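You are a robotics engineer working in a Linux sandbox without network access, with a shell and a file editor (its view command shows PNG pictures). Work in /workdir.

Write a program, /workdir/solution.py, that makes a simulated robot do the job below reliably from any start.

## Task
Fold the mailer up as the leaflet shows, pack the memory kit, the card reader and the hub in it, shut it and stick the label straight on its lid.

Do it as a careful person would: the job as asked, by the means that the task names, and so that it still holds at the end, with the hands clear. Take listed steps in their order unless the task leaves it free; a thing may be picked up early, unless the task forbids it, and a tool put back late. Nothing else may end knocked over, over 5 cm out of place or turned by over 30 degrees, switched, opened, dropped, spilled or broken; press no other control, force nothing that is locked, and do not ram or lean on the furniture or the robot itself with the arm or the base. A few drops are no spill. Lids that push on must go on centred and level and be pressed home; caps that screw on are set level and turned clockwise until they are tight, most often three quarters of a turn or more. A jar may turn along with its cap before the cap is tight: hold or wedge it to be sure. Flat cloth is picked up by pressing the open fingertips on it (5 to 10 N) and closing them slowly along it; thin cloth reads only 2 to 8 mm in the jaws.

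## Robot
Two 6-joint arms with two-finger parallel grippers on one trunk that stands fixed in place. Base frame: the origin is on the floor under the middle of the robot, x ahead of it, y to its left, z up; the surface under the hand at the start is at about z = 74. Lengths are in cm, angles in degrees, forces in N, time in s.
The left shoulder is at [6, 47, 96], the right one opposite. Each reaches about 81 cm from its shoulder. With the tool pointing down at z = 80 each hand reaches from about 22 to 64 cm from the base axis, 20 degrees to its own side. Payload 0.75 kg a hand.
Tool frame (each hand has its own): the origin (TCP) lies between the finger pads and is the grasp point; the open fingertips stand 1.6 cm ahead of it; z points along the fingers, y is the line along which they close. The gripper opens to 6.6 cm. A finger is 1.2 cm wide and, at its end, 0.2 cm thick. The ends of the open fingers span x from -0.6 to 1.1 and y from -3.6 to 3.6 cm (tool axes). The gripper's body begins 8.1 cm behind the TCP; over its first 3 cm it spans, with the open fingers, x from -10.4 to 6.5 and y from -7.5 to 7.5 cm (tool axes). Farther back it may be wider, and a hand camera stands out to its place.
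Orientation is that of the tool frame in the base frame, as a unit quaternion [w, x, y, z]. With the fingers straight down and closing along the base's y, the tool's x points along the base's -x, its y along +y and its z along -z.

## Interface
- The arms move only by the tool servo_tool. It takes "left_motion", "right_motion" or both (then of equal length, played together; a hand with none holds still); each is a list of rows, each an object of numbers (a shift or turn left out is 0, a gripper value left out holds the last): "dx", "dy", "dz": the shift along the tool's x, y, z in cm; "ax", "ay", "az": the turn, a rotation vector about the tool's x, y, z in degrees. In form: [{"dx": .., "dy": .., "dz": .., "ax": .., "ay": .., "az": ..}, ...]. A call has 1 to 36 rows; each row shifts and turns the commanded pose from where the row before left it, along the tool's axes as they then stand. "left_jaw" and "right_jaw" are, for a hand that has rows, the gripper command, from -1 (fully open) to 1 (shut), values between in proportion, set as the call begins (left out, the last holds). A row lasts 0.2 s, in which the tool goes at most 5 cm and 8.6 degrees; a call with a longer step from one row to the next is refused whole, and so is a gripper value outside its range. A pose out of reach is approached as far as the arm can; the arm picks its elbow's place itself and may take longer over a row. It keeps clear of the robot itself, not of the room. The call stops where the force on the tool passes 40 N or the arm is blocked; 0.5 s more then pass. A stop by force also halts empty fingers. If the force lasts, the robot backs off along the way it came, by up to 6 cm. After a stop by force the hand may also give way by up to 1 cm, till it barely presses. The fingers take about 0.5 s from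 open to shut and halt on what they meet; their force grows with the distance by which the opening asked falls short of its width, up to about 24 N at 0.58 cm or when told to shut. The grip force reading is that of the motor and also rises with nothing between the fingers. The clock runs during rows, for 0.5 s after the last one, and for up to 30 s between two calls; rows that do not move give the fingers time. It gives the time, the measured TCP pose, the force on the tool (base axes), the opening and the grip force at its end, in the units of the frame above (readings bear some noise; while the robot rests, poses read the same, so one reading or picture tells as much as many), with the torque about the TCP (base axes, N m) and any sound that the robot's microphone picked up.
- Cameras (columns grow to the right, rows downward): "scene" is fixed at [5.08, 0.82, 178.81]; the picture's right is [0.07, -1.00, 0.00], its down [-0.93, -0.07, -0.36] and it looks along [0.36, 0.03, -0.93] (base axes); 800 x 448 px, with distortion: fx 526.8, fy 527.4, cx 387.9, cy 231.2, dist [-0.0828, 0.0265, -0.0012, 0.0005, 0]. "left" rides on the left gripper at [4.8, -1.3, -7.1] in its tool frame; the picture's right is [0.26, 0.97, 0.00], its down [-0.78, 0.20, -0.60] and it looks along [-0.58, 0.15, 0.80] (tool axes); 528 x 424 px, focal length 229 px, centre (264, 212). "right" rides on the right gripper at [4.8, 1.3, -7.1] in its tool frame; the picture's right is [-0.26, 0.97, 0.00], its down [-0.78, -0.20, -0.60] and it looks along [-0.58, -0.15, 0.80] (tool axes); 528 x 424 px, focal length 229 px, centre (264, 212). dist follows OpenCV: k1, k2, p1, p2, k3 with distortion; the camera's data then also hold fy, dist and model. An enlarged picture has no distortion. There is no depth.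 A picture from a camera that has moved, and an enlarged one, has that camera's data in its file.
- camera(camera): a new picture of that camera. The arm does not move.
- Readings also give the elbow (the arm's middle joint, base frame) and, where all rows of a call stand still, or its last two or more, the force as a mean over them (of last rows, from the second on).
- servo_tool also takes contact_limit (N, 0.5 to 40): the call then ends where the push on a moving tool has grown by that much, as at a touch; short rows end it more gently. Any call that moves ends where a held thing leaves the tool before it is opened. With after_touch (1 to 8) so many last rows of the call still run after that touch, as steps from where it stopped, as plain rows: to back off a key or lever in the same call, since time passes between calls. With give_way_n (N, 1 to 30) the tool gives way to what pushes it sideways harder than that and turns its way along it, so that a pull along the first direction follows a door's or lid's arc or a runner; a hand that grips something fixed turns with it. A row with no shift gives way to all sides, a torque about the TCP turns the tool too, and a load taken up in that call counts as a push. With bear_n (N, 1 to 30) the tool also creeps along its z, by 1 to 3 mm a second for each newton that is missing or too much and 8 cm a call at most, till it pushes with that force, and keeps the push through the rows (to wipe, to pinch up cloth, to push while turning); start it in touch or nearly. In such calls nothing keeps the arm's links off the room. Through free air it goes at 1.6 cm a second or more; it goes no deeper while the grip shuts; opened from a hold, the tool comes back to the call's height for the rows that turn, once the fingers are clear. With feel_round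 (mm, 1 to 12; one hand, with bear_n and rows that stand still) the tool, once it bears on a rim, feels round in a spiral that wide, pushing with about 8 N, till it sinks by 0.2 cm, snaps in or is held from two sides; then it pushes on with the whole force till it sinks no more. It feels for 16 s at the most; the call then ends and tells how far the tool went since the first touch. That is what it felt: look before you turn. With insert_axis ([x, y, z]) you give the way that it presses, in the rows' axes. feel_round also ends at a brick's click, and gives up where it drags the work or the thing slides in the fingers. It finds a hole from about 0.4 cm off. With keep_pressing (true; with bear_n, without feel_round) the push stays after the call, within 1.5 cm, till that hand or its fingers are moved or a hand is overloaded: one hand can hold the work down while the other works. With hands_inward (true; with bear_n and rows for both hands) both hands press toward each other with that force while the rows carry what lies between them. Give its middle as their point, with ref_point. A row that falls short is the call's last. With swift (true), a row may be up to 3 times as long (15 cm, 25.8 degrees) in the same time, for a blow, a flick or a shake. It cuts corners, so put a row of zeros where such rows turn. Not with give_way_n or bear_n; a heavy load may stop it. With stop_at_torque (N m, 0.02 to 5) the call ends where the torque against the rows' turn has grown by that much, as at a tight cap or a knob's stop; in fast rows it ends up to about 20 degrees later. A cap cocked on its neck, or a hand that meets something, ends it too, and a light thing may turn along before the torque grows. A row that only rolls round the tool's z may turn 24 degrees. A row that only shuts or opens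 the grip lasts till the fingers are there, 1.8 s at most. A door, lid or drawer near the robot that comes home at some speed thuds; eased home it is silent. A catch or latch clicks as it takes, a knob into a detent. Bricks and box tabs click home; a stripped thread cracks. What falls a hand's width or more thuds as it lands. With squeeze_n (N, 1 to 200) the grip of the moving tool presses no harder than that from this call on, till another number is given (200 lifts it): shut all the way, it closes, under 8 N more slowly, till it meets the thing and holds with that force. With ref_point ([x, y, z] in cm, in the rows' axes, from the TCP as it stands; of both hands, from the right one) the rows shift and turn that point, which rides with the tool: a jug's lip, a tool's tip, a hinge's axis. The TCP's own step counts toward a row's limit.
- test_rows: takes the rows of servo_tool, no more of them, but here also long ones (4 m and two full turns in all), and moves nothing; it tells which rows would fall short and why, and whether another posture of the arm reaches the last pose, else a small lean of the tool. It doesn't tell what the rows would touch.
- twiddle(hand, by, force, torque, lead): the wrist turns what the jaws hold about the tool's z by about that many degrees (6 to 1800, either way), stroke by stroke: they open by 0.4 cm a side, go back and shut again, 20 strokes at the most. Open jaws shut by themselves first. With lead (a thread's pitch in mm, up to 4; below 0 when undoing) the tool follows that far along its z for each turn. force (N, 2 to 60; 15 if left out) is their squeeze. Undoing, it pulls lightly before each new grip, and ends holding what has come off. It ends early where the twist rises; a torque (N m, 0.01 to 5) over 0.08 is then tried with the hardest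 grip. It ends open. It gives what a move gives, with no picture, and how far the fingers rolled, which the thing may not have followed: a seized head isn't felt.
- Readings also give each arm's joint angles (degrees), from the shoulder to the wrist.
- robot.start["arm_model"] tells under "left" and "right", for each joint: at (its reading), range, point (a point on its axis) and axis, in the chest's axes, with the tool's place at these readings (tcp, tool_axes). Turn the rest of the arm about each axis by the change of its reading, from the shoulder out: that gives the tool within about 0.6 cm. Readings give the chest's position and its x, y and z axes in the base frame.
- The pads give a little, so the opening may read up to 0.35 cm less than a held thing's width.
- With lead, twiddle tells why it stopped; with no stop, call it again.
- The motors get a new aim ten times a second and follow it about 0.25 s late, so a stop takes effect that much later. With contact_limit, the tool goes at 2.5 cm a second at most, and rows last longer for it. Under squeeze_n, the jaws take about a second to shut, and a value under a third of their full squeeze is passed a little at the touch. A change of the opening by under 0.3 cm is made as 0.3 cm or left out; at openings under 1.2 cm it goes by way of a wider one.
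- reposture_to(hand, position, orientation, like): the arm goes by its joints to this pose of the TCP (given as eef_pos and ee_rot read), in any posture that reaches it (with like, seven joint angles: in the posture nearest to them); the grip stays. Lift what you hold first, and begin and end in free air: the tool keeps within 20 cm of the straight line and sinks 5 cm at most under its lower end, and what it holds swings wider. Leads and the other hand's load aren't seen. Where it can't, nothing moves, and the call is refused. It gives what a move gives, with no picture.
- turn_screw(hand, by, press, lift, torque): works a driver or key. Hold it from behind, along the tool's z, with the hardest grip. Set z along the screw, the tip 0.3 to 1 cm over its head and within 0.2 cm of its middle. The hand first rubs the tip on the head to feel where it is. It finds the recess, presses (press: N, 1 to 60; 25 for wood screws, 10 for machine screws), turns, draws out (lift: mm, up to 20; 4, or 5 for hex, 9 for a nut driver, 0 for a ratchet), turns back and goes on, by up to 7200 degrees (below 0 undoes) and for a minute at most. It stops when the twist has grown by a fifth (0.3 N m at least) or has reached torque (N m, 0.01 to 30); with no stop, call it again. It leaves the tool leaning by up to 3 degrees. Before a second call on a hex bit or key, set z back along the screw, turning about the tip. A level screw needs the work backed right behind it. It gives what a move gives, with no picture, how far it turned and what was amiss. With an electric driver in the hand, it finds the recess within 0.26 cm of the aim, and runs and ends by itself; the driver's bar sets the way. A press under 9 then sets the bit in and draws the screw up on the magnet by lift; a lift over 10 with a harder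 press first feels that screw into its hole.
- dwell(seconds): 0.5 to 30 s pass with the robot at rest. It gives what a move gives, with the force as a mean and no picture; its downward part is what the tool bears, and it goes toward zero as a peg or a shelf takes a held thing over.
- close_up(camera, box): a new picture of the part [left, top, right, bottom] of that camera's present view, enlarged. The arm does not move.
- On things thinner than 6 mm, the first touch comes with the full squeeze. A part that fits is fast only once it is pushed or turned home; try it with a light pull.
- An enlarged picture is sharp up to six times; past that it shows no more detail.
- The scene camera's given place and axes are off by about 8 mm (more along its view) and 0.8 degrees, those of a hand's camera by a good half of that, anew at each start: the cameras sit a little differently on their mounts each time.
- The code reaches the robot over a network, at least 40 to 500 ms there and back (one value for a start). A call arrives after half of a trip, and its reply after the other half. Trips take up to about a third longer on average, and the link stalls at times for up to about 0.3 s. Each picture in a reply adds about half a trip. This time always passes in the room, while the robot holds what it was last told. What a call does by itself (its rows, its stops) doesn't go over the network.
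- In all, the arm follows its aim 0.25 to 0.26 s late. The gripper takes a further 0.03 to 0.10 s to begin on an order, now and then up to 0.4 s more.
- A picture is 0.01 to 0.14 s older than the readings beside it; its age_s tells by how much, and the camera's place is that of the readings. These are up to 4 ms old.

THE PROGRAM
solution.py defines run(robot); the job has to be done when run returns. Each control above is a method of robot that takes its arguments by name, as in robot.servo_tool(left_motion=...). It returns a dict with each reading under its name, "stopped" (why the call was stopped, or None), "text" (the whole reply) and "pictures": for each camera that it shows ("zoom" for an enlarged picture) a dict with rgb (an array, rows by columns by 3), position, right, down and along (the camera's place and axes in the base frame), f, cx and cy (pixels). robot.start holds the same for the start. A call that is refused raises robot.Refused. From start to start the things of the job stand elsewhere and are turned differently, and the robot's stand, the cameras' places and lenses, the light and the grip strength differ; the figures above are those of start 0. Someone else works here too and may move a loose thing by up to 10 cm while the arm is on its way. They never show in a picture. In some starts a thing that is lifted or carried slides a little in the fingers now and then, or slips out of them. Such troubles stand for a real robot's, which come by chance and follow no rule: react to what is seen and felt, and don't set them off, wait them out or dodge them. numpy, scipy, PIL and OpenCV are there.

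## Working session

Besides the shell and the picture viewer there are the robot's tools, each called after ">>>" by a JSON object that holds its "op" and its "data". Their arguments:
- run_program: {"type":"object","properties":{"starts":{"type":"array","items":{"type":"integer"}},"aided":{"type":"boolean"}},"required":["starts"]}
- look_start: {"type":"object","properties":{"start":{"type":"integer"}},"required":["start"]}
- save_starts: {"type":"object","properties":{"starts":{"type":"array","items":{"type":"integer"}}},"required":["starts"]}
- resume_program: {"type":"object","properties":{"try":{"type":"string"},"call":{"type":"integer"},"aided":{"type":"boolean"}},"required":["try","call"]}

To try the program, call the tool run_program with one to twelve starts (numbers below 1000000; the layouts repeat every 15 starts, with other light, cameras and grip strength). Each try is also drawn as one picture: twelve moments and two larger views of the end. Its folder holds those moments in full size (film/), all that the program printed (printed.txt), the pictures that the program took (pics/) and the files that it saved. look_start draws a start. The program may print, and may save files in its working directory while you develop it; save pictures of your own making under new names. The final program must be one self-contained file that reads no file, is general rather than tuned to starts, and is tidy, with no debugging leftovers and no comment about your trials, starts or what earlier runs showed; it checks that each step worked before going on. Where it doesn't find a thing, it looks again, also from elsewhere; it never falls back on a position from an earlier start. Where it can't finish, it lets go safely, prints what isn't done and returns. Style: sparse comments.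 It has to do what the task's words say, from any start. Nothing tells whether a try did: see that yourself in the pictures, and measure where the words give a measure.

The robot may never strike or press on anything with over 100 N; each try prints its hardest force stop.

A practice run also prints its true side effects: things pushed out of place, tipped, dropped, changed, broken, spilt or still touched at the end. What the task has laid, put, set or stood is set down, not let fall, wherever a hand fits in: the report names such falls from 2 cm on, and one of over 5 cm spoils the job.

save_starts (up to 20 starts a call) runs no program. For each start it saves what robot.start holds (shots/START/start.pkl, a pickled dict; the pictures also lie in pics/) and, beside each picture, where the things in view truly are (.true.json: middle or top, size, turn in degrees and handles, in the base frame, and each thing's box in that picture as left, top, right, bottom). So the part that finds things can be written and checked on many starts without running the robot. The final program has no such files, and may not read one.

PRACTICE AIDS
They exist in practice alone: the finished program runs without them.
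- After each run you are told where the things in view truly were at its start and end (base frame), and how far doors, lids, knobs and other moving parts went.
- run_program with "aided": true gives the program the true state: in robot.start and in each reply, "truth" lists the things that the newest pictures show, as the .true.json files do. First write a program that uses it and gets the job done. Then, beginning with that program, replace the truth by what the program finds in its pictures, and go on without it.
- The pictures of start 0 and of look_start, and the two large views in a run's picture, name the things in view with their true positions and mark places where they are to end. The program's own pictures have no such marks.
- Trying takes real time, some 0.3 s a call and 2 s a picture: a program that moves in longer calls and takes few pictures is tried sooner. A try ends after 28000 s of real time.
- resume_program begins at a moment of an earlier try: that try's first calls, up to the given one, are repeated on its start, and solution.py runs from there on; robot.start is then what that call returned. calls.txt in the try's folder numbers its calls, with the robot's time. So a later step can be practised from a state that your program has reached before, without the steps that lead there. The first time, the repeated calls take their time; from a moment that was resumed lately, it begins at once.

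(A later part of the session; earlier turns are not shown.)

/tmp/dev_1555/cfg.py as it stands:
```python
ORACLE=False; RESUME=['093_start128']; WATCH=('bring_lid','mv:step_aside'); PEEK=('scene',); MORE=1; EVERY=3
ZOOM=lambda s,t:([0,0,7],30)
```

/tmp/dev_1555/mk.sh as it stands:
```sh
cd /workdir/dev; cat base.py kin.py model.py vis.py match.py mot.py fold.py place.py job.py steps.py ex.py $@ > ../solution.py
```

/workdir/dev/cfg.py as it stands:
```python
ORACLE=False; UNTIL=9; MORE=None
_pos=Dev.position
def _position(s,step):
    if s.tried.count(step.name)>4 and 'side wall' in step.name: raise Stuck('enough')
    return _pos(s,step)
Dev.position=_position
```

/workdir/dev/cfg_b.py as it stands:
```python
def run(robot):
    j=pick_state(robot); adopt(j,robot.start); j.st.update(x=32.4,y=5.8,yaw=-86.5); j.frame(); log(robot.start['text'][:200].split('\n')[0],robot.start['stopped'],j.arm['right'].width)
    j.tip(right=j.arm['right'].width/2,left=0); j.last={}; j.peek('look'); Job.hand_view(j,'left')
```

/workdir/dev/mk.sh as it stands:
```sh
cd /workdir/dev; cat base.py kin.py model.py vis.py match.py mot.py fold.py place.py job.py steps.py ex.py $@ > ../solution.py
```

```bash
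cd /workdir && cat dev/job.py | cut -c1-240
```

```text
BASE=dict(x=0,y=0,yaw=0)
LABEL_HEIGHT=7.5
FEEDER=np.array([(x,y,z) for x in(-6.5,6.5) for y in(-4.5,10.5) for z in(0,8)])
TRAY_VIEWS=(42,26),(32,38),(46,44)
ROUND=(16,-2,20,5,0,0),(15,-4,14,10,-15,60),(14,-2,11,30,-15,95),(13,4,10.5,30,0,10),(15,9,13,25,10,-45),(17,9,16,5,-5,-70),(17,2,10.5,-5,0,-15),(16,-2,14,20,-10,35)
BY={'left':HANDS,'right':HANDS[::-1]}
def shown(fit,share=.5): return fit['hits']>30 and fit['share']>share
def nearest_turn(yaw,to): return to+(yaw-to+90)%180-90
class Job(Folder):
    """Finds the things, keeps track of the mailer and works through the steps."""
    def __init__(s,robot):
        super().__init__(robot); s.tray=s.label=None; s.packed=[]; s.labelled=False; s.tried=[]; s.finished=set()
    def look_round(s,poses):
        views={h:[] for h in HANDS}; s.tip(left=0,right=0)
        for u,v,z,lean,tv,roll in poses:
            s.mv(free=True,jaw=dict(left=OPEN,right=OPEN),**{h:((SIDE[h]*u,v,z),outward(h,lean,tv,roll)) for h in HANDS})
            for h in HANDS: views[h].append(s.hand_view(h))
        return views
    def find_blank(s):
        for x,y in((36,4),(40,16),(34,-8)):
            s.frame(dict(x=x,y=y,yaw=-90)); views=sum(s.look_round([(16,0,25,5,0,0)]).values(),[s.scene_view()])
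            for v in views: v.sd=np.repeat(.8,6)
            guesses=[MAILER.search([v],dict(x=37,y=3,yaw=-90),22,60) for v in views]
            fits=[MAILER.fit([v],guess,dict(x=5,y=5,yaw=10),(16,10,6,4,3)) for v,guess in zip(views,guesses)]; st,fit=max(fits,key=lambda f:f[1]['hits'])
            if fit['hits']>120: return st
        raise Stuck('the mailer is not to be seen')
    def calibrate(s):
        """Both hands look at the flat blank from all round; that gives its place and the errors of their joints and cameras."""
        st=s.find_blank(); s.frame(dict(x=35,y=st['y']*.6,yaw=-90)); views=s.look_round(ROUND); fingers={}; edges=[]; fixes=[]
        for k,h in enumerate(HANDS):
            a=s.arm[h]; grey=np.percentile([v.im[...,1] for v in views[h]],75,axis=0)
            mount,fingers[h]=fit_mount(views[h][0],grey,a.eye,a.width); fixes.append(np.r_[np.zeros(6),mount,0,0,0])
            for v in views[h]:
                v.pos0,v.R0,v.pivot=a.camera(v.q,fixes[k]); v.sd=np.repeat((4,2),3)
                _,fit=MAILER.fit([v],MAILER.search([v],st,6,9),{},(30,24,16,10,6,4,3))
                if shown(fit,.35) and fit['rms']<1.3: edges.append((k,v,*fit['found'][0][1:]))
        if min(sum(e[0]==k for e in edges) for k in(0,1))<5: return False
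        x=np.r_[st['x'],st['y'],st['yaw'],np.ravel(fixes)]; x0=np.r_[x[:3],np.zeros(30)]
        sd=np.r_[3,3,3,np.tile(np.r_[.7,.7,.7,3,3,3,MOUNT_SD,.3,.3,.3],2)]
        def errors(x):
            for k,v,p,px,n,noise in edges:
                c,R,_=s.arm[HANDS[k]].camera(v.q,x[3+15*k:18+15*k]); yield ((v.pixel((p@Rz(x[2]).T+[x[0],x[1],TABLE]-c)@R)-px)*n).sum(1)/noise/2
        def residual(x):
            mounts=[2*fingers[h](x[9+15*k:15+15*k]) for k,h in enumerate(HANDS)]; return np.concatenate([(x-x0)/sd,*mounts,*errors(x)])
        x=least_squares(residual,x,loss='soft_l1',x_scale=sd,max_nfev=30).x
        if any(np.abs(e).mean()>2.5 for e in errors(x)): return False
        for k,h in enumerate(HANDS): a=s.arm[h]; a.fix=x[3+15*k:18+15*k].copy(); a.chain=a.corrected(a.fix)
        s.st.update(zip(('x','y','yaw'),x)); s.frame(); scene=s.scene_view(s.c+s.G@[0,7,0],48); scene.sd=np.repeat(.8,6)
        if shown(MAILER.fit([scene],s.st,{},(30,20,12,8,5,3))[1],.25): s.scene_fix=scene.fix; s.scene_sd=.1,.1
        return True
    def overlook(s,h,spots):
        s.tip(**{h:0}); s.frame(BASE); views=[]
        for x,y in spots:
            s.mv(free=True,jaw={h:OPEN},**{h:((x,y,26),ori(180,12))}); views.append(s.hand_view(h,(.5,.2)))
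        s.frame(); return views
    def locate(s,slab,views,z,*area,least=.3):
        pose,score=slab.locate(views,z,*area)
        pose,fit=slab.fit(views,pose,dict(x=1,y=1,yaw=5),(10,6,4,3))
        return pose if score>least and fit['share']>.15 else None
    def find_item(s,name):
        for spots in(TRAY_VIEWS,[(32,56),(32,22),(44,16)],[(34,6),(50,56)]):
            pose=s.locate(ITEMS[name],s.overlook('left',spots),TABLE+.3,(20,70),(-15,68),True)
            if pose: return pose
        raise Stuck(f'the {name} is not to be seen')
    def find_label(s):
        for spot in((30,-32),(38,-40),(36,-22)):
            views=s.overlook('right',[spot]); views.append(s.scene_view()); views[-1].sd+=.2
            pose=s.locate(LABEL,views,TABLE+LABEL_HEIGHT,(24,58),(-52,-14))
            if pose: return {**pose,'yaw':nearest_turn(pose['yaw'],-90)}
        raise Stuck('the label is not to be seen')
    def survey(s):
        views=s.overlook('left',TRAY_VIEWS); s.items={n:s.locate(slab,views,TABLE+.4,(22,68),(10,68),True) for n,slab in ITEMS.items()}
        s.items={n:pose or s.find_item(n) for n,pose in s.items.items()}; s.label=s.find_label()
        x,y=np.median([(p['x'],p['y']) for p in s.items.values()],axis=0)
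        guess=dict(x=x,y=y,z=TABLE,yaw=s.items['card reader']['yaw']); s.tray=TRAY.fit(views,guess,dict(x=1,y=1,yaw=3),(16,10,6,4))[0]
        s.park()
    def obstacles(s):
        x,y=Rz(s.label['yaw'])[:2,1]*4.2
        return [(s.tray,TRAY.half,2),({**s.label,'x':s.label['x']+x,'y':s.label['y']+y},(6,5.9),LABEL_HEIGHT)]
    def card_margin(s,card,xy,yaw): return np.min([box_distance(placed(card,xy,yaw),b) for b in s.obstacles()],0)
    def observe(s,*kinds,**expected):
        """Looks at the mailer and updates its place and folds; where the pictures fit badly, it looks from elsewhere."""
        for kinds in kinds,('front','aft'):
            views=s.take_views(kinds); views.append(s.scene_view(s.c+s.G@[0,5,3],44))
            for v in views: v.fill(v.hidden,FEEDER@Rz(s.label['yaw']).T+[s.label['x'],s.label['y'],TABLE])
            st=match_folds(views,s.st,expected)
            if shown(MAILER.fit(views,st,{},(3,))[1],.19): s.st=st; return s.frame()
            s.park()
        raise Stuck('the mailer does not lie as it should')
    def drag(s,route):
        """Slides the flat blank, or the packed box, under two fingertips."""
        on_box=(6.8,0,6.65) if s.st['lid']>70 else (8.6,-2.5,6.85)
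        spots=np.array([on_box] if s.lid_over() else [(12.5,0,.3),(6.5,8.6,.3),(6.5,-8.6,.3)]); s.tip(left=0,right=0)
        spot={h:min(spots*[sd,1,1],key=lambda p:max(abs((s.c+s.G@p)[0]-36.5),9)) for h,sd in SIDE.items()}
        def touch(st,z=0):
            middle=[st['x'],st['y'],z]; return {h:(Rz(st['yaw'])@spot[h]+middle,Rz(-90)@outward(h,30,4)) for h in HANDS}
        s.frame(BASE); s.mv(free=True,jaw=dict(left=0,right=0),**touch(s.st,8)); s.land(**touch(s.st)); s.press(left=(0,0,-7),right=(0,0,-7))
        for goal in route:
            d={h:touch(goal)[h][0]-s.at(h)[0] for h in HANDS}
            s.mv(step=.8,force={h:3*d[h]/max(np.linalg.norm(d[h]),1)+[0,0,-7] for h in HANDS},**touch(goal))
        s.press(left=(0,0,0),right=(0,0,0)); s.mv(step=1.5,**touch(route[-1],3))
    def carry(s,route):
        """Slides the mailer by its front wall."""
        h,o=BY['left' if s.st['y']+route[-1]['y']>0 else 'right']; R=outward(h,15); p=on_panel(s.st,'front',SIDE[h]*3.5,-10.3); s.tip(**{h:0})
        s.mv(free=True,jaw={h:4.5},**{h:(p+[0,-1,9],R)}); s.land(**{h:(p,R)})
        if s.pinch(h):
            p=on_panel(dict(front=87),'front',SIDE[h]*3.5,-10.3)
            for goal in route: s.frame(goal); s.mv(step=1,**{h:(p,R),o:viewpoint(o)})
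        s.grip(**{h:3.5}); s.mv(free=True,**{h:(p+[0,0,8],R)})
    def route(s,goal):
        """The straight way to the goal, or one with a corner where that keeps the mailer off the tray and the feeder."""
        card=card_points(s.st); a,b=(np.array([p['x'],p['y']]) for p in(s.st,goal)); vias=np.vstack([(a+b)/2,PLACES]); yaws=[s.st['yaw'],(s.st['yaw']+goal['yaw'])/2,goal['yaw']]
        ends=(a,yaws[0]),(b,yaws[2]); stops=[(p+(vias-p)*t,yaw+(yaws[1]-yaw)*t) for p,yaw in ends for t in(.33,.67,1)]
        clear=np.min([s.card_margin(card,*stop) for stop in stops],0); length=np.linalg.norm(vias-a,axis=1)+np.linalg.norm(vias-b,axis=1)
        x,y=vias[np.argmax(np.minimum(clear,.5)-.05*length)]
        return [dict(x=x,y=y,yaw=yaws[1]),goal]
    def plan(s):
        """For each step and place of the mailer, what it costs to do that step there and the later ones after it."""
        st=dict.fromkeys(HINGES,0.); later=np.zeros((len(TURNS),len(PLACES))); s.ways={}; s.costs={}
        for step in STEPS: s.ways[step.name]=[Rehearsal(st,step,hands) for hands in step.hands]; st=s.ways[step.name][0].st
        for step in reversed(STEPS):
            ways=s.ways[step.name]; cost=later+[penalty(np.max([w.margin(s,PLACES,yaw) for w in ways],0),yaw) for yaw in TURNS]
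            s.costs[step.name]=cost,later; later=np.minimum(cost,cost.min()+step.move_cost)
    def position(s,step):
        """Moves the mailer if the step needs that, and tells which hand is to work and which to hold."""
        cost,later=s.costs[step.name]; ajar=s.lid_over() and s.st['lid']<=70
        for attempt in range(4):
            xy=np.array([[s.st['x'],s.st['y']]]); yaw=s.st['yaw']; far=np.linalg.norm(PLACES-xy,axis=1); turn=np.abs(TURNS-yaw)
            margin,hands=max((w.margin(s,xy,yaw)[0],w.hands) for w in s.ways[step.name])
            if attempt==3 or penalty(margin,yaw)+later[turn.argmin(),far.argmin()]<cost.min()+(step.move_cost+3*ajar)*(1+attempt**2): return hands
            i,j=np.unravel_index(np.argmin(cost+.005*far),cost.shape); goal=dict(x=PLACES[j,0],y=PLACES[j,1],yaw=TURNS[i])
            s.park(); standing=s.st['front']>50
            (s.carry if standing and not s.lid_over() else s.drag)(s.route(goal))
            s.st.update(goal); s.frame(); s.observe('side',**dict(front=86) if standing and s.st['outerL']<78 else {})
    def sight_item(s,name,h):
        """Brings the open hand over the item, looking at it on the way down; returns the hand's orientation."""
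        slab=ITEMS[name]; R=ori(0)
        for shift,share in((0,.42),(0,.42),(4,.3),(-2,.3),(4,.2)):
            pose={**s.items[name],'yaw':nearest_turn(s.items[name]['yaw'],150)}
            for back,height in((6,14),(2,5.5)):
                s.frame(pose); s.mv(free=True,jaw={h:OPEN},**{h:((back+shift,0,height),R)}); view=s.hand_view(h,(.1,.05))
                pose,fit=slab.fit([view],pose,dict(x=1.5,y=1.5,yaw=6,z=.15),(20,12,8,5,3))
                if fit['share']<share: break
            else:
                s.items[name]=pose; s.frame(pose); return R
            s.items[name]=s.find_item(name)
        raise Stuck(f'the {name} does not stay in sight')
    def pick(s,name,h):
        s.tip(**{h:0}); R=s.sight_item(name,h); p=np.array([0,0,s.items[name]['z']-TABLE+.4]); width=2*ITEMS[name].half[1]
        s.mv(step=1,free=True,**{h:(p+[0,0,2],R)}); s.mv(step=.4,**{h:(p,R)})
        if s.lag(h)[2]<.6: s.mv(rows=8,jaw={h:0},squeeze=10,**{h:(p,R)})
        s.carrying=-.7<s.arm[h].width-width<.3
        if not s.carrying: s.grip(**{h:OPEN})
        s.mv(step=1,**{h:(p+[0,0,4],R)}); return s.holds(name,h)
    def holds(s,name,h):
        s.carrying=s.carrying and s.arm[h].width>2*ITEMS[name].half[1]-1; return s.carrying
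    def in_hand(s,name,h):
        """Where the middle of the held item's foot lies from the fingertips; small differences from the grasp are noise."""
        p,R=s.at(h,True); c=s.c+s.G@p; x=s.G@R[:,0]; pose=dict(x=c[0],y=c[1],z=c[2]-.4,yaw=np.degrees(np.arctan2(x[1],x[0])))
        pose,fit=ITEMS[name].fit([s.hand_view(h,(.1,.05))],pose,dict(x=1,y=1,z=.2,yaw=2,pitch=4),(20,12,8,5,3))
        slid=s.G.T@([pose[k] for k in'xyz']-c)+[0,0,.4]
        return slid*shown(fit,.3)*ramp(np.abs(slid),.4,1.2)-[0,0,.4]
    def set_down(s,h,p,R):
        """Lowers the item till it rests and opens just a little, as wider fingers would wedge between the walls."""
        s.mv(step=.4,**{h:(p+[0,0,.4],R)})
        for z in(0,-.3,-.6,-.9):
            s.mv(step=.15,force={h:(0,0,-2)},**{h:(p+[0,0,z],R)})
            if s.lag(h)[2]>.15: break
        p=s.at(h,True)[0]; s.mv(force={h:(0,0,0)},**{h:(p,R)}); s.carrying=False
        s.mv(rows=5,jaw={h:s.arm[h].width+.7},squeeze=FULL_SQUEEZE,**{h:(p,R)}); s.mv(step=.5,**{h:(p+[0,0,2],R)})
        s.grip(**{h:3.5}); s.mv(step=1.5,**{h:((*p[:2],9),R)})
    def lower_in(s,name,h,spot):
        """Lowers the held item to just over its spot in the box; where it meets something, it is lifted and sighted anew."""
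        R=outward(h)
        for _ in range(3):
            p=spot-s.in_hand(name,h); above=(*p[:2],9),R; s.mv(step=1.5,**{h:[above,(p+[0,0,1],R)]})
            if not s.holds(name,h): return
            if s.lag(h)[2]<.8: return s.set_down(h,p,R)
            s.mv(step=1.5,**{h:above})
        s.put_back(h); raise Stuck(f'the {name} does not go into the box')
    def put_back(s,h):
        R=outward(h); s.mv(step=1.5,**{h:[((0,-3.3,9),R),((SIDE[h]*20,-4,9),R)]}); s.set_down(h,np.array([SIDE[h]*20,-4,.4]),R)
    def pack(s,h,o,name):
        spot=np.array([.1,0,.3+1.6*len(s.packed)]); R=outward(h); s.park()
        if s.pick(name,h):
            s.frame(); u,v,_=s.at(h)[0]; s.mv(step=2,**{h:[((min(u,-23),v,6),None),((-22,-4,6),R)]})
            if s.holds(name,h): s.item_path(h)
            if s.holds(name,h): s.lower_in(name,h,spot)
        s.carrying=False; s.frame(); p=s.at(h)[0]
        s.mv(free=True,squeeze=FULL_SQUEEZE,**{h:[((*p[:2],11),None),((min(p[0],-2),-3,13),R)]})
        s.items[name]=pose=s.look_in_box(name,h,spot[2]) or s.find_item(name)
        if box_distance(np.array([[pose['x'],pose['y'],0]]),(s.st,(7,4),7))<0: s.packed.append(name)
        s.observe('side')
    def look_in_box(s,name,h,z):
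        x,y=s.c[:2]; views=[]
        for p,R in((-2,-1,13),outward(h,-5)),((-6,-2,13),outward(h,15)):
            s.mv(free=True,jaw={h:OPEN},**{h:(p,R)}); views.append(s.hand_view(h))
            if pose:=s.locate(ITEMS[name],views,TABLE+z,(x-4,x+4),(y-5,y+5),least=.19): return pose
    def pick_label(s,h):
        s.label=s.find_label(); s.frame(s.label); s.tip(**{h:0}); R=LABEL_TOOL; p=LABEL_GRIP+[0,0,LABEL_HEIGHT]; back=R[:,2]*[1,1,0]
        s.mv(free=True,jaw={h:2.6},**{h:[((0,-3,20),across(h,20)),(p-back*3+[0,0,8],R),(p-back*4.5+[0,-1,0],R)]})
        s.mv(step=.5,**{h:(p,R)}); s.grip(**{h:1.3}); s.grip(**{h:0}); s.carrying=True
        s.mv(step=.4,**{h:[(p+[0,v,z],R) for v,z in((0,1),(.5,3),(1,5),(1,8))]}); s.frame()
    def sight_label(s,views,height,pitch):
        """The label's place over the lid and its turn from straight, if it shows there."""
        c=s.c+s.G@(LABEL_SPOT+[0,0,height]); guess=dict(x=c[0],y=c[1],z=c[2],yaw=s.st['yaw'],pitch=pitch)
        pose,fit=LABEL.fit(views,guess,dict(x=1,y=1,z=.5,yaw=6,pitch=8,roll=5),(30,20,12,8,5,3))
        if shown(fit,.4): return s.G.T@([pose[k] for k in'xyz']-s.c),pose['yaw']-s.st['yaw']
    def stick_label(s,h,o):
        s.pick_label(h); p=LABEL_SPOT+LABEL_GRIP; R=LABEL_TOOL
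        s.mv(free=True,step=2,**{h:(p+[0,0,5.5],R),o:((-2,0,17),outward(o,15))})
        centre,turn=s.sight_label([s.hand_view(o)],4.8,-25) or (LABEL_SPOT,0)
        s.lay_label(h,o,LABEL_SPOT+Rz(-turn)@((p-centre)*[1,1,0]),Rz(-turn)@R)
        s.observe('side'); s.labelled=bool(s.sight_label(s.take_views(['front','side']),0,0))
    def work(s):
        if not any(s.calibrate() for _ in range(3)): raise Stuck('the hands do not see the mailer well enough')
        s.survey(); s.plan(); s.observe('side'); s.carry_on()
    def lid_over(s): return len(s.packed)==len(ITEMS) and s.st['lid']>0
    def undone(s):
        """The steps still to do, with those that have come undone."""
        covered={k.name for k in STEPS[:-2] if k.name in s.finished and s.packed}
        s.finished=covered|{k.name for k in STEPS if (k.kept if k.name in s.finished else k.done)(s) and k.name in s.tried}
        return [k for k in STEPS if k.name not in s.finished]
    def carry_on(s):
        while todo:=s.undone():
            step=todo[0]; s.tried.append(step.name)
            if s.tried.count(step.name)>step.tries: raise Stuck(f'{step.name} did not work')
            step.move(s,*s.position(step))
        s.park()
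    def let_go(s):
        """Sets down what a hand still holds and takes both hands away."""
        s.frame()
        if s.carrying and len(s.packed)<len(ITEMS): s.put_back('left')
        s.carrying=False; s.held.clear(); s.press(left=(0,0,0),right=(0,0,0))
        s.mv(rows=4,jaw={h:min(a.width+2,OPEN) for h,a in s.arm.items()},squeeze=FULL_SQUEEZE,**{h:s.at(h,True) for h in HANDS})
        s.mv(free=True,step=1.5,**{h:((*s.at(h)[0][:2],20),None) for h in HANDS})
```

```bash
cd /workdir/dev && cat cfg_a.py; sh mk.sh cfg.py cfg_b.py; cat ../runs/143_start224/log.txt | head -20; cat ../runs/144_start224/log.txt | head; cat ex.py | cut -c1-220
```

```text
ORACLE=False
RESUME=['140_start224']; WATCH=('roll_side',); EVERY=4; MORE=1
def ZOOM(s,tag): return [-6,0,5],14
def adopt(j,S,**st):
    j.r=S; j.st.update(st); j.frame()
    for a in j.arm.values(): a.read(S); a.aim=a.q.copy(); a.cmd=a.model.fk(a.command(a.aim))
def pick_state(robot):
    global JOB
    robot=Proxy(robot)
    x=[x for x in records(glob.glob('/workdir/runs/%s*/data.pkl'%RESUME[0])[0]) if x[0]=='state'][-1]
    _,_,d,arms,p,r,i=x
    JOB=j=Dev.__new__(Dev); j.__dict__=d; robot.__dict__.update(p); j.robot=robot; j.r=r; j.arm={}; j.count=j.first=d.get('count',1)-1
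    for h,a in arms.items():
        j.arm[h]=A=Arm.__new__(Arm); A.__dict__=a
        for k in('model','chain'): c=Chain.__new__(Chain); c.__dict__=a[k]; a[k]=c
    return j
def begin_adopted(robot):
    j=pick_state(robot); adopt(j,robot.start); Job.scene_view(j,j.c,14); Job.scene_view(j); m=j.robot.things['mailer']
    j.st.update(x=m['centre'][0],y=m['centre'][1],yaw=m['yaw']); j.frame(); log('adopted',brief(m),{h:j.at(h,True)[0] for h in HANDS}); return j
def run(robot):
    j=begin_adopted(robot)
    try:
        j.observe('end',outerR=34,topR=-3,innerR=19); j.roll_side('right','left')
    except Exception: log('ERROR',traceback.format_exc())
time: 912.5 None 2.73
    . look (33.1, 14.5, 74.1, -89.0, 0) front=88 back=88 lid=-38 outerR=45 topR=12 innerR=37 earFR=97 earBR=90 outerL=90 topL=94 innerL=86 earFL=90 earBL=90 | l[-8.8 -0.1  5.6][0. 0. 0.][-1  0  3] r[ 6.7 -0.1  2.9][0. 0. 0.][10 -5  6]
{'front': 88.0, 'back': 88.1, 'lid': -37.8, 'flap': -0.0, 'outerR': 44.7, 'topR': 12.1, 'innerR': 37.1, 'earFR': 97.2, 'earBR': 89.9, 'wingR': -0.6, 'outerL': 89.6, 'topL': 93.8, 'innerL': 85.5, 'earFL': 89.5, 'earBL': 89.5, 'wingL': -0.7}
time: 891.1 None 6.61
    . look (32.9, 4.5, 74.1, -87.0, 0) front=88 back=88 lid=-38 innerR=16 earFR=96 earBR=90 outerL=90 topL=92 innerL=89 earFL=90 earBL=90 | l[-8.   0.4  7.3][0. 0. 0.][-2 -4 16] r[15.7 -6.  12.7][0. 0. 0.][-3  3 -2]
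import glob,sys,traceback,pickle
np.set_printoptions(precision=2, suppress=True, linewidth=160)
_match=match_folds
def match_folds(views,before,expected): return JOB.estimate(views,expected)
ORACLE=False; RESUME=None; UNTIL=None; WATCH=(); MORE=None; EVERY=6; ZOOM=None; PEEK=()
_lf=open('log.txt','w'); _df=open('data.pkl','wb')
def log(*a): print(*a,file=_lf); _lf.flush()
def dump(*a): pickle.dump(a,_df); _df.flush()
SHORT={'front wall':'front','back wall':'back','lid':'lid','tuck flap':'flap'}
for _s,_n in(('left','L'),('right','R')):
    SHORT.update({_s+' outer wall':'outer'+_n,_s+' wall top':'top'+_n,_s+' inner wall':'inner'+_n,_s+' front ear':'earF'+_n,_s+' back ear':'earB'+_n,_s+' lid wing':'wing'+_n})
def caller(skip=('play','mv','_mv','path','press','grip','land','f','hand_view','scene_view','fit','take_views','unhold')):
    f=sys._getframe(1)
    while f.f_code.co_name in skip or f.f_code.co_name[0]=='<': f=f.f_back
    return f.f_code.co_name
class Proxy:
    def __init__(s,robot): s.robot=robot; s.start=robot.start; s.n=0; s.truth=[]; s.Refused=robot.Refused; s.ang=dict.fromkeys(HINGES,0.); s.seen=set(); s.things={}
    def __getattr__(s,name):
        def f(**k):
            r=getattr(s.robot,name)(**k); s.n+=1
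            if r.get('pictures'):
                s.truth=r.get('truth') or []; new={SHORT[t['name'][7:]]:t['now'] for t in s.truth if 'now' in t and t['name'][7:] in SHORT}; s.ang.update(new); s.seen|=set(new)
                s.things.update({t['name']:t for t in s.truth if 'now' not in t}); s.seen|={t['name'] for t in s.truth}
            if name=='servo_tool' or 'heard' in r['text']:
                extra=[re.sub(r'\(the readings are from.*','',l) for l in r['text'].split('\n') if not re.match(r'(time|left_|right_|chest|left joints|right joints|truth|stops so far)',l)]
                if extra: log('  !!',s.n,caller(),' '.join(extra)[:170])
            return r
        return f
def fmt(d): return ' '.join('%s=%.*f'%(k,1 if k in('x','y','z','yaw') else 0,v) for k,v in d.items())
def brief(t): return t and (*t['centre'],t['yaw'],t['tilt'])
_fit=Shape.fit
def _slab_fit(s,views,st,*a):
    out=_fit(s,views,st,*a); name={id(v):k for k,v in{**ITEMS,'label':LABEL,'order tray':TRAY}.items()}[id(s)]
    log('   fit',caller(('_slab_fit',)),name,fmt(out[0]),'%d %.2f'%(out[1]['hits'],out[1]['share']),'true',brief(JOB.robot.things.get(name)))
    dump('slab',name,caller(('_slab_fit',)),[v.n for v in views],st,JOB.robot.things.get(name)); return out
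Slab.fit=_slab_fit
class Dev(Job):
    last={}
    def keep(s,v):
        v.n=s.robot.n; dump('view',v.n,caller(('keep','hand_view','scene_view')),{**v.pic,'rgb':cv2.imencode('.png',v.pic['rgb'])[1]},v.pos0,v.R0,v.pivot,v.fix.copy(),v.sd,getattr(v,'q',None)); return v
    def hand_view(s,h,*a,**k): v=Job.hand_view(s,h,*a,**k); v.hand=h; v.pic['cam']=h; return s.keep(v)
    def scene_view(s,*a,**k): return s.keep(Job.scene_view(s,*a,**k))
    def observe(s,*kinds,**expected): s.robot.seen=set(); s.why=caller(('observe',)); Job.observe(s,*kinds,**expected)
    def estimate(s,views,expected):
        P=s.robot; st=_match(views,s.st,expected); m=P.things.get('mailer')
        if not m: log(' ',s.why,fmt({k:v for k,v in st.items() if k in expected or k not in HINGES})); dump('obs',s.why,[v.n for v in views],dict(s.st),expected,None,None); return st
        for n in expected:
            c=s.c+s.G@on_panel(st,n,*np.mean(PANELS[n][3],0))
            if n not in P.seen and n[:3]!='top': Job.scene_view(s,c,9)
            for h in HANDS:
                if n not in P.seen and n[:3]!='top' and h not in s.held:
                    v=[v for v in views if getattr(v,'hand',0)==h][-1]; x,y=v.project(c)
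                    if 0<x<528 and 0<y<424: x=int(np.clip(x,45,483)); y=int(np.clip(y,36,388)); P.close_up(camera=h,box=[x-45,y-36,x+45,y+36])
        if 'mailer' not in P.seen: Job.scene_view(s,s.c,14)
        m=P.things['mailer']; true={**P.ang,'x':m['centre'][0],'y':m['centre'][1],'yaw':m['yaw']}
        dump('obs',s.why,[v.n for v in views],dict(s.st),expected,true,set(P.seen))
        log(' ',s.why,'t%d'%s.r['time'],brief(m),'d(%.1f %.1f %.1f)'%tuple(st[k]-true[k] for k in('x','y','yaw')),
            *[('%s=%.0f%s'%(k,true[k],'(%.0f)'%st[k] if abs(st[k]-true[k])>3 else '') if k in P.seen else '%s=(%.0f)'%(k,st[k])) for k in HINGES if k in expected or abs(true[k]-s.last.get(k,0))>3 or k in P.seen and abs(s
        s.last=true
        if ORACLE:
            st.update({k:true[k] for k in HINGES if k in P.seen})
            if max(abs(st['x']-true['x']),abs(st['y']-true['y']),abs(st['yaw']-true['yaw'])/4)>.6: st.update({k:true[k] for k in('x','y','yaw')})
        return st
    def calibrate(s):
        ok=Job.calibrate(s); log('calibrate',ok,fmt({k:s.st[k] for k in('x','y','yaw')}),brief(s.robot.things.get('mailer')),s.scene_fix); dump('cal',{h:a.fix for h,a in s.arm.items()}); return ok
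    def set_down(s,h,p,R): w=s.arm[h].width; Job.set_down(s,h,p,R); log('   set_down %.2f'%w)
    def step_aside(s,o): log('   aside',s.lag('left').round(1)); return Job.step_aside(s,o)
    def bear_down(s,*a):
        r=Job.bear_down(s,*a); log('   bear %.0f'%r,s.at(a[0],True)[0].round(1),s.lag(a[0]).round(1),np.round(s.r[a[0]+'_force']))
        if 'bear' in WATCH: s.peek('bear')
        return r
    def seat(s,h,*a,**k): Job.seat(s,h,*a,**k); log('   seat',h,a,'lag',s.lag(h))
    def grip(s,**j):
        r=Job.grip(s,**j)
        for h,w in j.items():
            if w==0: log('   grip',caller(('grip','pinch')),'%.2f'%s.arm[h].width,s.lag(h).round(1))
        return r
    def feel(s,h,p,R):
        z=s.arm[h].fix[14]; Job.feel(s,h,p,R); log('   feel %s %.2f'%(h,z-s.arm[h].fix[14]))
    def route(s,goal): r=Job.route(s,goal); log('   move',fmt(r[0]),'>',fmt(goal)); return r
    def position(s,step):
        i=STEPS.index(step)
        if UNTIL is not None and i>=UNTIL: raise Stuck('until')
        s.count=getattr(s,'count',0)+1
        if MORE and s.count>s.first+(MORE(s) if callable(MORE) else MORE): raise Stuck('more')
        s.save('%d'%s.count); log('== %d [%d] %s call %d t%d'%(s.count,i,step.name,s.robot.n,s.r['time']))
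        return Job.position(s,step)
    def save(s,tag):
        d={k:v for k,v in s.__dict__.items() if k not in('robot','arm','r','ways','costs')}; d['tried']=s.tried[:-1]
        arms={h:{k:(v.__dict__ if isinstance(v,Chain) else v) for k,v in a.__dict__.items()} for h,a in s.arm.items()}
        dump('state',tag,d,arms,{k:getattr(s.robot,k) for k in('n','ang','things')},{k:v for k,v in s.r.items() if k!='pictures'},0)
    def peek(s,tag,size=30):
        s.robot.seen=set(); P=s.robot; c,size=ZOOM(s,tag) if ZOOM else ([0,2,4],size)
        for h in PEEK or ('scene',): Job.scene_view(s,s.c+s.G@c,size) if h=='scene' else Job.hand_view(s,h)
        log('    .',tag,brief(P.things.get('mailer')),*['%s=%.0f'%(k,P.ang[k]) for k in HINGES if abs(P.ang[k]-s.last.get(k,0))>2],'|',*[h[0]+str(s.at(h,True)[0].round(1))+str(s.lag(h).round(1))+str((s.G.T@s.r[h+'_force'
    def path(s,A,jaw=None,**fn):
        who=caller(('path',))
        if who not in WATCH: return Job.path(s,A,jaw,**fn)
        for part in np.array_split(A,max(1,len(A)//EVERY)):
            stop=Job.path(s,part,jaw,**fn); s.peek('%s %.0f'%(who,part[-1]))
            if stop: return stop
def records(path):
    f=open(path,'rb')
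    while True:
        try: yield pickle.load(f)
        except EOFError: return
def begin(robot):
    global JOB
    robot=Proxy(robot)
    if not RESUME: JOB=Dev(robot); return JOB
    S=robot.start; far=lambda x:abs(x[5]['time']-S['time'])/20+sum(np.abs(np.subtract(x[5][h+'_joint angles'],S[h+'_joint angles'])).sum() for h in HANDS)
    x=min(({0:n,**dict(enumerate(x[1:],1))} for n in RESUME for x in records(glob.glob('/workdir/runs/%s*/data.pkl'%n)[0]) if x[0]=='state'),key=far); log('resume',x[0],x[1],'%.1f'%far(x))
    _,_,d,arms,p,r,i=x.values()
    JOB=j=Dev.__new__(Dev); j.__dict__=d; robot.__dict__.update(p); j.robot=robot; j.locked=d.get('locked') or {h:n>1 for h,n in d.get('tabs',{}).items()}; j.r=r; j.arm={}; j.count=j.first=d.get('count',1)-1
    for h,a in arms.items():
        j.arm[h]=A=Arm.__new__(Arm); A.__dict__=a
        for k in('model','chain'): c=Chain.__new__(Chain); c.__dict__=a[k]; a[k]=c
    return j
def run(robot):
    j=begin(robot)
    try:
        if RESUME: j.plan(); j.carry_on()
        else: j.work()
        log('DONE t%d'%j.r['time'])
    except Stuck as e: log('STUCK',e)
    except Exception: log('ERROR',traceback.format_exc())
def _mv(s,*a,**k):
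    r=Job.mv(s,*a,**k); who=caller(('mv','_mv','press','grip','land'))
    if 'mv:'+who in WATCH: s.peek(who)
    if who=='lock_tabs' and 'turn' in k or who=='lock_tabs' and 'force' in k and list(k['force'].values())[0][2]==0:
        h=list(k['force'])[0]; log('    lock w%.2f'%s.arm[h].width,s.at(h,True)[0].round(1),s.lag(h).round(1),(s.G.T@s.r[h+'_force']).round().astype(int))
    return r
Dev.mv=_mv
```

>>> {"op": "resume_program", "data": {"try": "139_start224", "call": 414}}

```text
start 224: the program crashed; ended at 896 s after 0 calls; force stops 0; side effects: post mailer left roll is still touched; post mailer right inner is still touched; picture: runs/145_start224/film.png
truly, at the start (base frame, cm): mailer middle [33.7, -0.5, 74.1], turned -118.0 degrees; memory kit middle [39.8, 47.2, 75.2], turned 44.0 degrees; mailer inside top [34.1, -0.7, 74.3], turned -118.0 degrees; card reader middle [45.1, 41.7, 75.2], turned 44.0 degrees; hub middle [50.3, 36.2, 75.2], turned 44.0 degrees; label middle [43.1, -30.4, 81.5], turned -96.0 degrees; mailer back wall middle [41.4, -4.5, 74.1], turned to -0.0 degrees (shut 90.0, open 0.0); mailer right outer wall middle [27.9, -11.7, 74.1], turned to -0.0 degrees (shut 90.0, open 0.0); mailer right back ear middle [36.0, -14.5, 74.1], turned to 0.0 degrees (shut 90.0, open 0.0); mailer front wall middle [26.1, 3.5, 74.1], turned to 0.0 degrees (shut 90.0, open 0.0); mailer right wall top middle [26.2, -14.9, 74.1], turned to 0.0 degrees (shut 90.0, open 0.0); mailer right front ear middle [20.9, -6.7, 74.1], turned to -0.0 degrees (shut 90.0, open 0.0); mailer lid middle [48.9, -8.4, 74.1], turned to -0.0 degrees (shut 90.0, open 0.0); mailer left back ear middle [46.5, 5.6, 74.1], turned to 0.0 degrees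 (shut 90.0, open 0.0); mailer right lid wing middle [44.0, -17.8, 74.1], turned to 0.0 degrees (shut 90.0, open 0.0); mailer left outer wall middle [39.5, 10.7, 74.1], turned to -0.0 degrees (shut 90.0, open 0.0)
truly, at the end (base frame, cm): mailer middle [32.9, 4.5, 74.1], turned -87.0 degrees; memory kit middle [39.8, 47.2, 75.2], turned 44.0 degrees; card reader middle [45.1, 41.7, 75.2], turned 44.0 degrees; hub middle [50.3, 36.2, 75.2], turned 44.0 degrees; label middle [43.1, -30.4, 81.5], turned -96.0 degrees; mailer left wall top middle [32.4, 13.5, 80.6], turned to 91.9 degrees (shut 90.0, open 0.0); mailer right inner wall middle [33.8, -12.6, 80.8], turned to 16.0 degrees (shut 90.0, open 0.0); mailer left outer wall middle [32.4, 13.8, 77.4], turned to 90.4 degrees (shut 90.0, open 0.0); mailer left inner wall middle [32.5, 13.2, 77.4], turned to 88.5 degrees (shut 90.0, open 0.0); mailer left back ear middle [35.6, 13.7, 77.3], turned to 90.0 degrees (shut 90.0, open 0.0); mailer left lid wing middle [41.4, 15.6, 84.6], turned to -1.3 degrees (shut 90.0, open 0.0); mailer right outer wall middle [33.5, -7.5, 76.0], turned to 34.9 degrees (shut 90.0, open 0.0); mailer back wall middle [38.4, 4.8, 77.4], turned to 88.0 degrees (shut 90.0, open 0.0); mailer front wall middle [27.4, 4.3, 77.4], turned to 88.0 degrees (shut 90.0, open 0.0); mailer right back ear middle [36.5, -4.3, 77.3], turned to 89.9 degrees (shut 90.0, open 0.0); mailer lid middle [41.9, 5.0, 84.7], turned to -37.8 degrees (shut 90.0, open 0.0)
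truly, parts that move: mailer back wall turns from 90 (shut) to 0 (open) degrees: -0 at the start, -0 to 88 on the way, 88 at the end; mailer right outer wall turns from 90 (shut) to 0 (open) degrees: -0 at the start, -0 to 34.9 on the way, 34.9 at the end; mailer right back ear turns from 90 (shut) to 0 (open) degrees: 0 at the start, 0 to 89.9 on the way, 89.9 at the end; mailer front wall turns from 90 (shut) to 0 (open) degrees: 0 at the start, 0 to 88 on the way, 88 at the end; mailer right wall top turns from 90 (shut) to 0 (open) degrees: 0 at the start, 0 to 1.3 on the way, 1.3 at the end; mailer right front ear turns from 90 (shut) to 0 (open) degrees: -0 at the start, -0 to -0 on the way, -0 at the end; mailer lid turns from 90 (shut) to 0 (open) degrees: -0 at the start, -37.8 to -0 on the way, -37.8 at the end; mailer left back ear turns from 90 (shut) to 0 (open) degrees: 0 at the start, 0 to 90 on the way, 90 at the end
Traceback (most recent call last):
  File "solution.py", line 1201, in run
    j=pick_state(robot); adopt(j,robot.start); j.st.update(x=32.4,y=5.8,yaw=-86.5); j.frame(); log(robot.start['text'][:200].split('\n')[0],robot.start['stopped'],j.arm['right'].width)
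      ^^^^^^^^^^
NameError: name 'pick_state' is not defined
```

```bash
cd /workdir/dev && sh mk.sh cfg.py cfg_a.py cfg_b.py
```

```text
(no output)
```

>>> {"op": "resume_program", "data": {"try": "139_start224", "call": 415, "aided": true}}

```text
start 224: the program ran to its end; ended at 906 s after 2 calls; force stops 0; side effects: post mailer left side is still touched; post mailer left roll is still touched; post mailer right inner is still touched; picture: runs/146_start224/film.png
truly, at the start (base frame, cm): mailer middle [33.7, -0.5, 74.1], turned -118.0 degrees; memory kit middle [39.8, 47.2, 75.2], turned 44.0 degrees; mailer inside top [34.1, -0.7, 74.3], turned -118.0 degrees; card reader middle [45.1, 41.7, 75.2], turned 44.0 degrees; hub middle [50.3, 36.2, 75.2], turned 44.0 degrees; label middle [43.1, -30.4, 81.5], turned -96.0 degrees; mailer back wall middle [41.4, -4.5, 74.1], turned to -0.0 degrees (shut 90.0, open 0.0); mailer right outer wall middle [27.9, -11.7, 74.1], turned to -0.0 degrees (shut 90.0, open 0.0); mailer right back ear middle [36.0, -14.5, 74.1], turned to 0.0 degrees (shut 90.0, open 0.0); mailer front wall middle [26.1, 3.5, 74.1], turned to 0.0 degrees (shut 90.0, open 0.0); mailer right wall top middle [26.2, -14.9, 74.1], turned to 0.0 degrees (shut 90.0, open 0.0); mailer right front ear middle [20.9, -6.7, 74.1], turned to -0.0 degrees (shut 90.0, open 0.0); mailer lid middle [48.9, -8.4, 74.1], turned to -0.0 degrees (shut 90.0, open 0.0); mailer left back ear middle [46.5, 5.6, 74.1], turned to 0.0 degrees (shut 90.0, open 0.0); mailer right lid wing middle [44.0, -17.8, 74.1], turned to 0.0 degrees (shut 90.0, open 0.0); mailer left outer wall middle [39.5, 10.7, 74.1], turned to -0.0 degrees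 (shut 90.0, open 0.0)
truly, at the end (base frame, cm): mailer middle [33.0, 14.4, 74.1], turned -90.0 degrees; memory kit middle [39.8, 47.2, 75.2], turned 44.0 degrees; mailer inside top [33.4, 14.4, 74.3], turned -90.0 degrees; card reader middle [45.1, 41.7, 75.2], turned 44.0 degrees; label middle [43.1, -30.4, 81.5], turned -96.0 degrees; mailer right inner wall middle [32.9, -1.5, 82.1], turned to 16.2 degrees (shut 90.0, open 0.0); mailer right wall top middle [32.9, 0.2, 79.0], turned to 1.4 degrees (shut 90.0, open 0.0); mailer front wall middle [27.5, 14.4, 77.4], turned to 88.0 degrees (shut 90.0, open 0.0); mailer back wall middle [38.5, 14.4, 77.4], turned to 88.1 degrees (shut 90.0, open 0.0); mailer left wall top middle [33.0, 23.4, 80.6], turned to 93.9 degrees (shut 90.0, open 0.0); mailer left inner wall middle [33.0, 23.0, 77.4], turned to 85.5 degrees (shut 90.0, open 0.0); mailer right outer wall middle [33.0, 2.7, 76.5], turned to 44.9 degrees (shut 90.0, open 0.0); mailer left outer wall middle [33.0, 23.7, 77.4], turned to 89.6 degrees (shut 90.0, open 0.0); mailer left front ear middle [29.9, 23.4, 77.3], turned to 89.5 degrees (shut 90.0, open 0.0); mailer left back ear middle [36.1, 23.4, 77.3], turned to 89.5 degrees (shut 90.0, open 0.0); mailer right front ear middle [29.8, 5.7, 77.3], turned to 97.2 degrees (shut 90.0, open 0.0)
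truly, parts that move: mailer back wall turns from 90 (shut) to 0 (open) degrees: -0 at the start, -0 to 88.1 on the way, 88.1 at the end; mailer right outer wall turns from 90 (shut) to 0 (open) degrees: -0 at the start, -0 to 45 on the way, 44.9 at the end; mailer right back ear turns from 90 (shut) to 0 (open) degrees: 0 at the start, 0 to 89.9 on the way, 89.9 at the end; mailer front wall turns from 90 (shut) to 0 (open) degrees: 0 at the start, 0 to 88 on the way, 88 at the end; mailer right wall top turns from 90 (shut) to 0 (open) degrees: 0 at the start, 0 to 1.4 on the way, 1.4 at the end; mailer right front ear turns from 90 (shut) to 0 (open) degrees: -0 at the start, -0 to 97.2 on the way, 97.2 at the end; mailer lid turns from 90 (shut) to 0 (open) degrees: -0 at the start, -37.8 to -0 on the way, -37.8 at the end; mailer left back ear turns from 90 (shut) to 0 (open) degrees: 0 at the start, 0 to 89.5 on the way, 89.5 at the end
```

```bash
cd /workdir && cat runs/146_start224/log.txt; grep -n "seat(" dev/*.py | grep -v "^dev/final\|^dev/ex" | cut -c1-200; for f in dev/bak/*; do echo $f; done | head -30
```

```text
time: 903.9 None 3.6
    . look (33.0, 14.4, 74.1, -90.0, 0) front=88 back=88 lid=-38 outerR=45 innerR=16 earFR=96 earBR=90 outerL=90 topL=94 innerL=86 earFL=90 earBL=90 | l[-8.7 -0.1  5.6][0. 0. 0.][0 1 3] r[ 7.2 -1.9  6.9][0. 0. 0.][-1  2  2]
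dev/fold.py:184:            s.seat(o,15,8.3)
dev/fold.py:195:        if s.repeats and s.clicks<2: s.seat(h,20,8); s.unhold(h); s.park()
dev/fold.py:207:    def seat(s,h,force=18,u=8.4,v=0,width=5,skew=0):
dev/fold.py:228:        s.seat(o,19); p,R=at(L0,20); s.tip(**{h:sd*3.3})
dev/fold.py:242:        sd=SIDE[h]; s.seat(o,17,s.ridge,-4.1,1.6,15); s.tip(**{h:0}); H=s.at(o)
dev/fold.py:256:        sd=SIDE[h]; s.seat(o,19,s.ridge,-2,4.2,8); f0=np.clip(s.st['flap'],60,72)+4; s.tip(**{h:-sd*3.3}); bias=np.zeros(3); H=s.at(o)
dev/job_066.py:186:    def seat(s,h,force=18,u=8.5,v=0,width=5,lean=55):
dev/job_066.py:206:        s.seat(o,15); p,R=at(L0,20); s.tip(**{h:sd*3.3})
dev/job_066.py:222:        s.seat(o,19,8.25,-2,4.2); look(s,'seat',o); p,R,_=arc(L0)
dev/bak/base.py
dev/bak/ex.py
dev/bak/fold.py
dev/bak/fold_138.py
dev/bak/fold_v1b.py
dev/bak/job.py
dev/bak/kin.py
dev/bak/main.py
dev/bak/match.py
dev/bak/model.py
dev/bak/mot.py
dev/bak/place.py
dev/bak/steps.py
dev/bak/vis.py
dev/bak/vis_138.py
```

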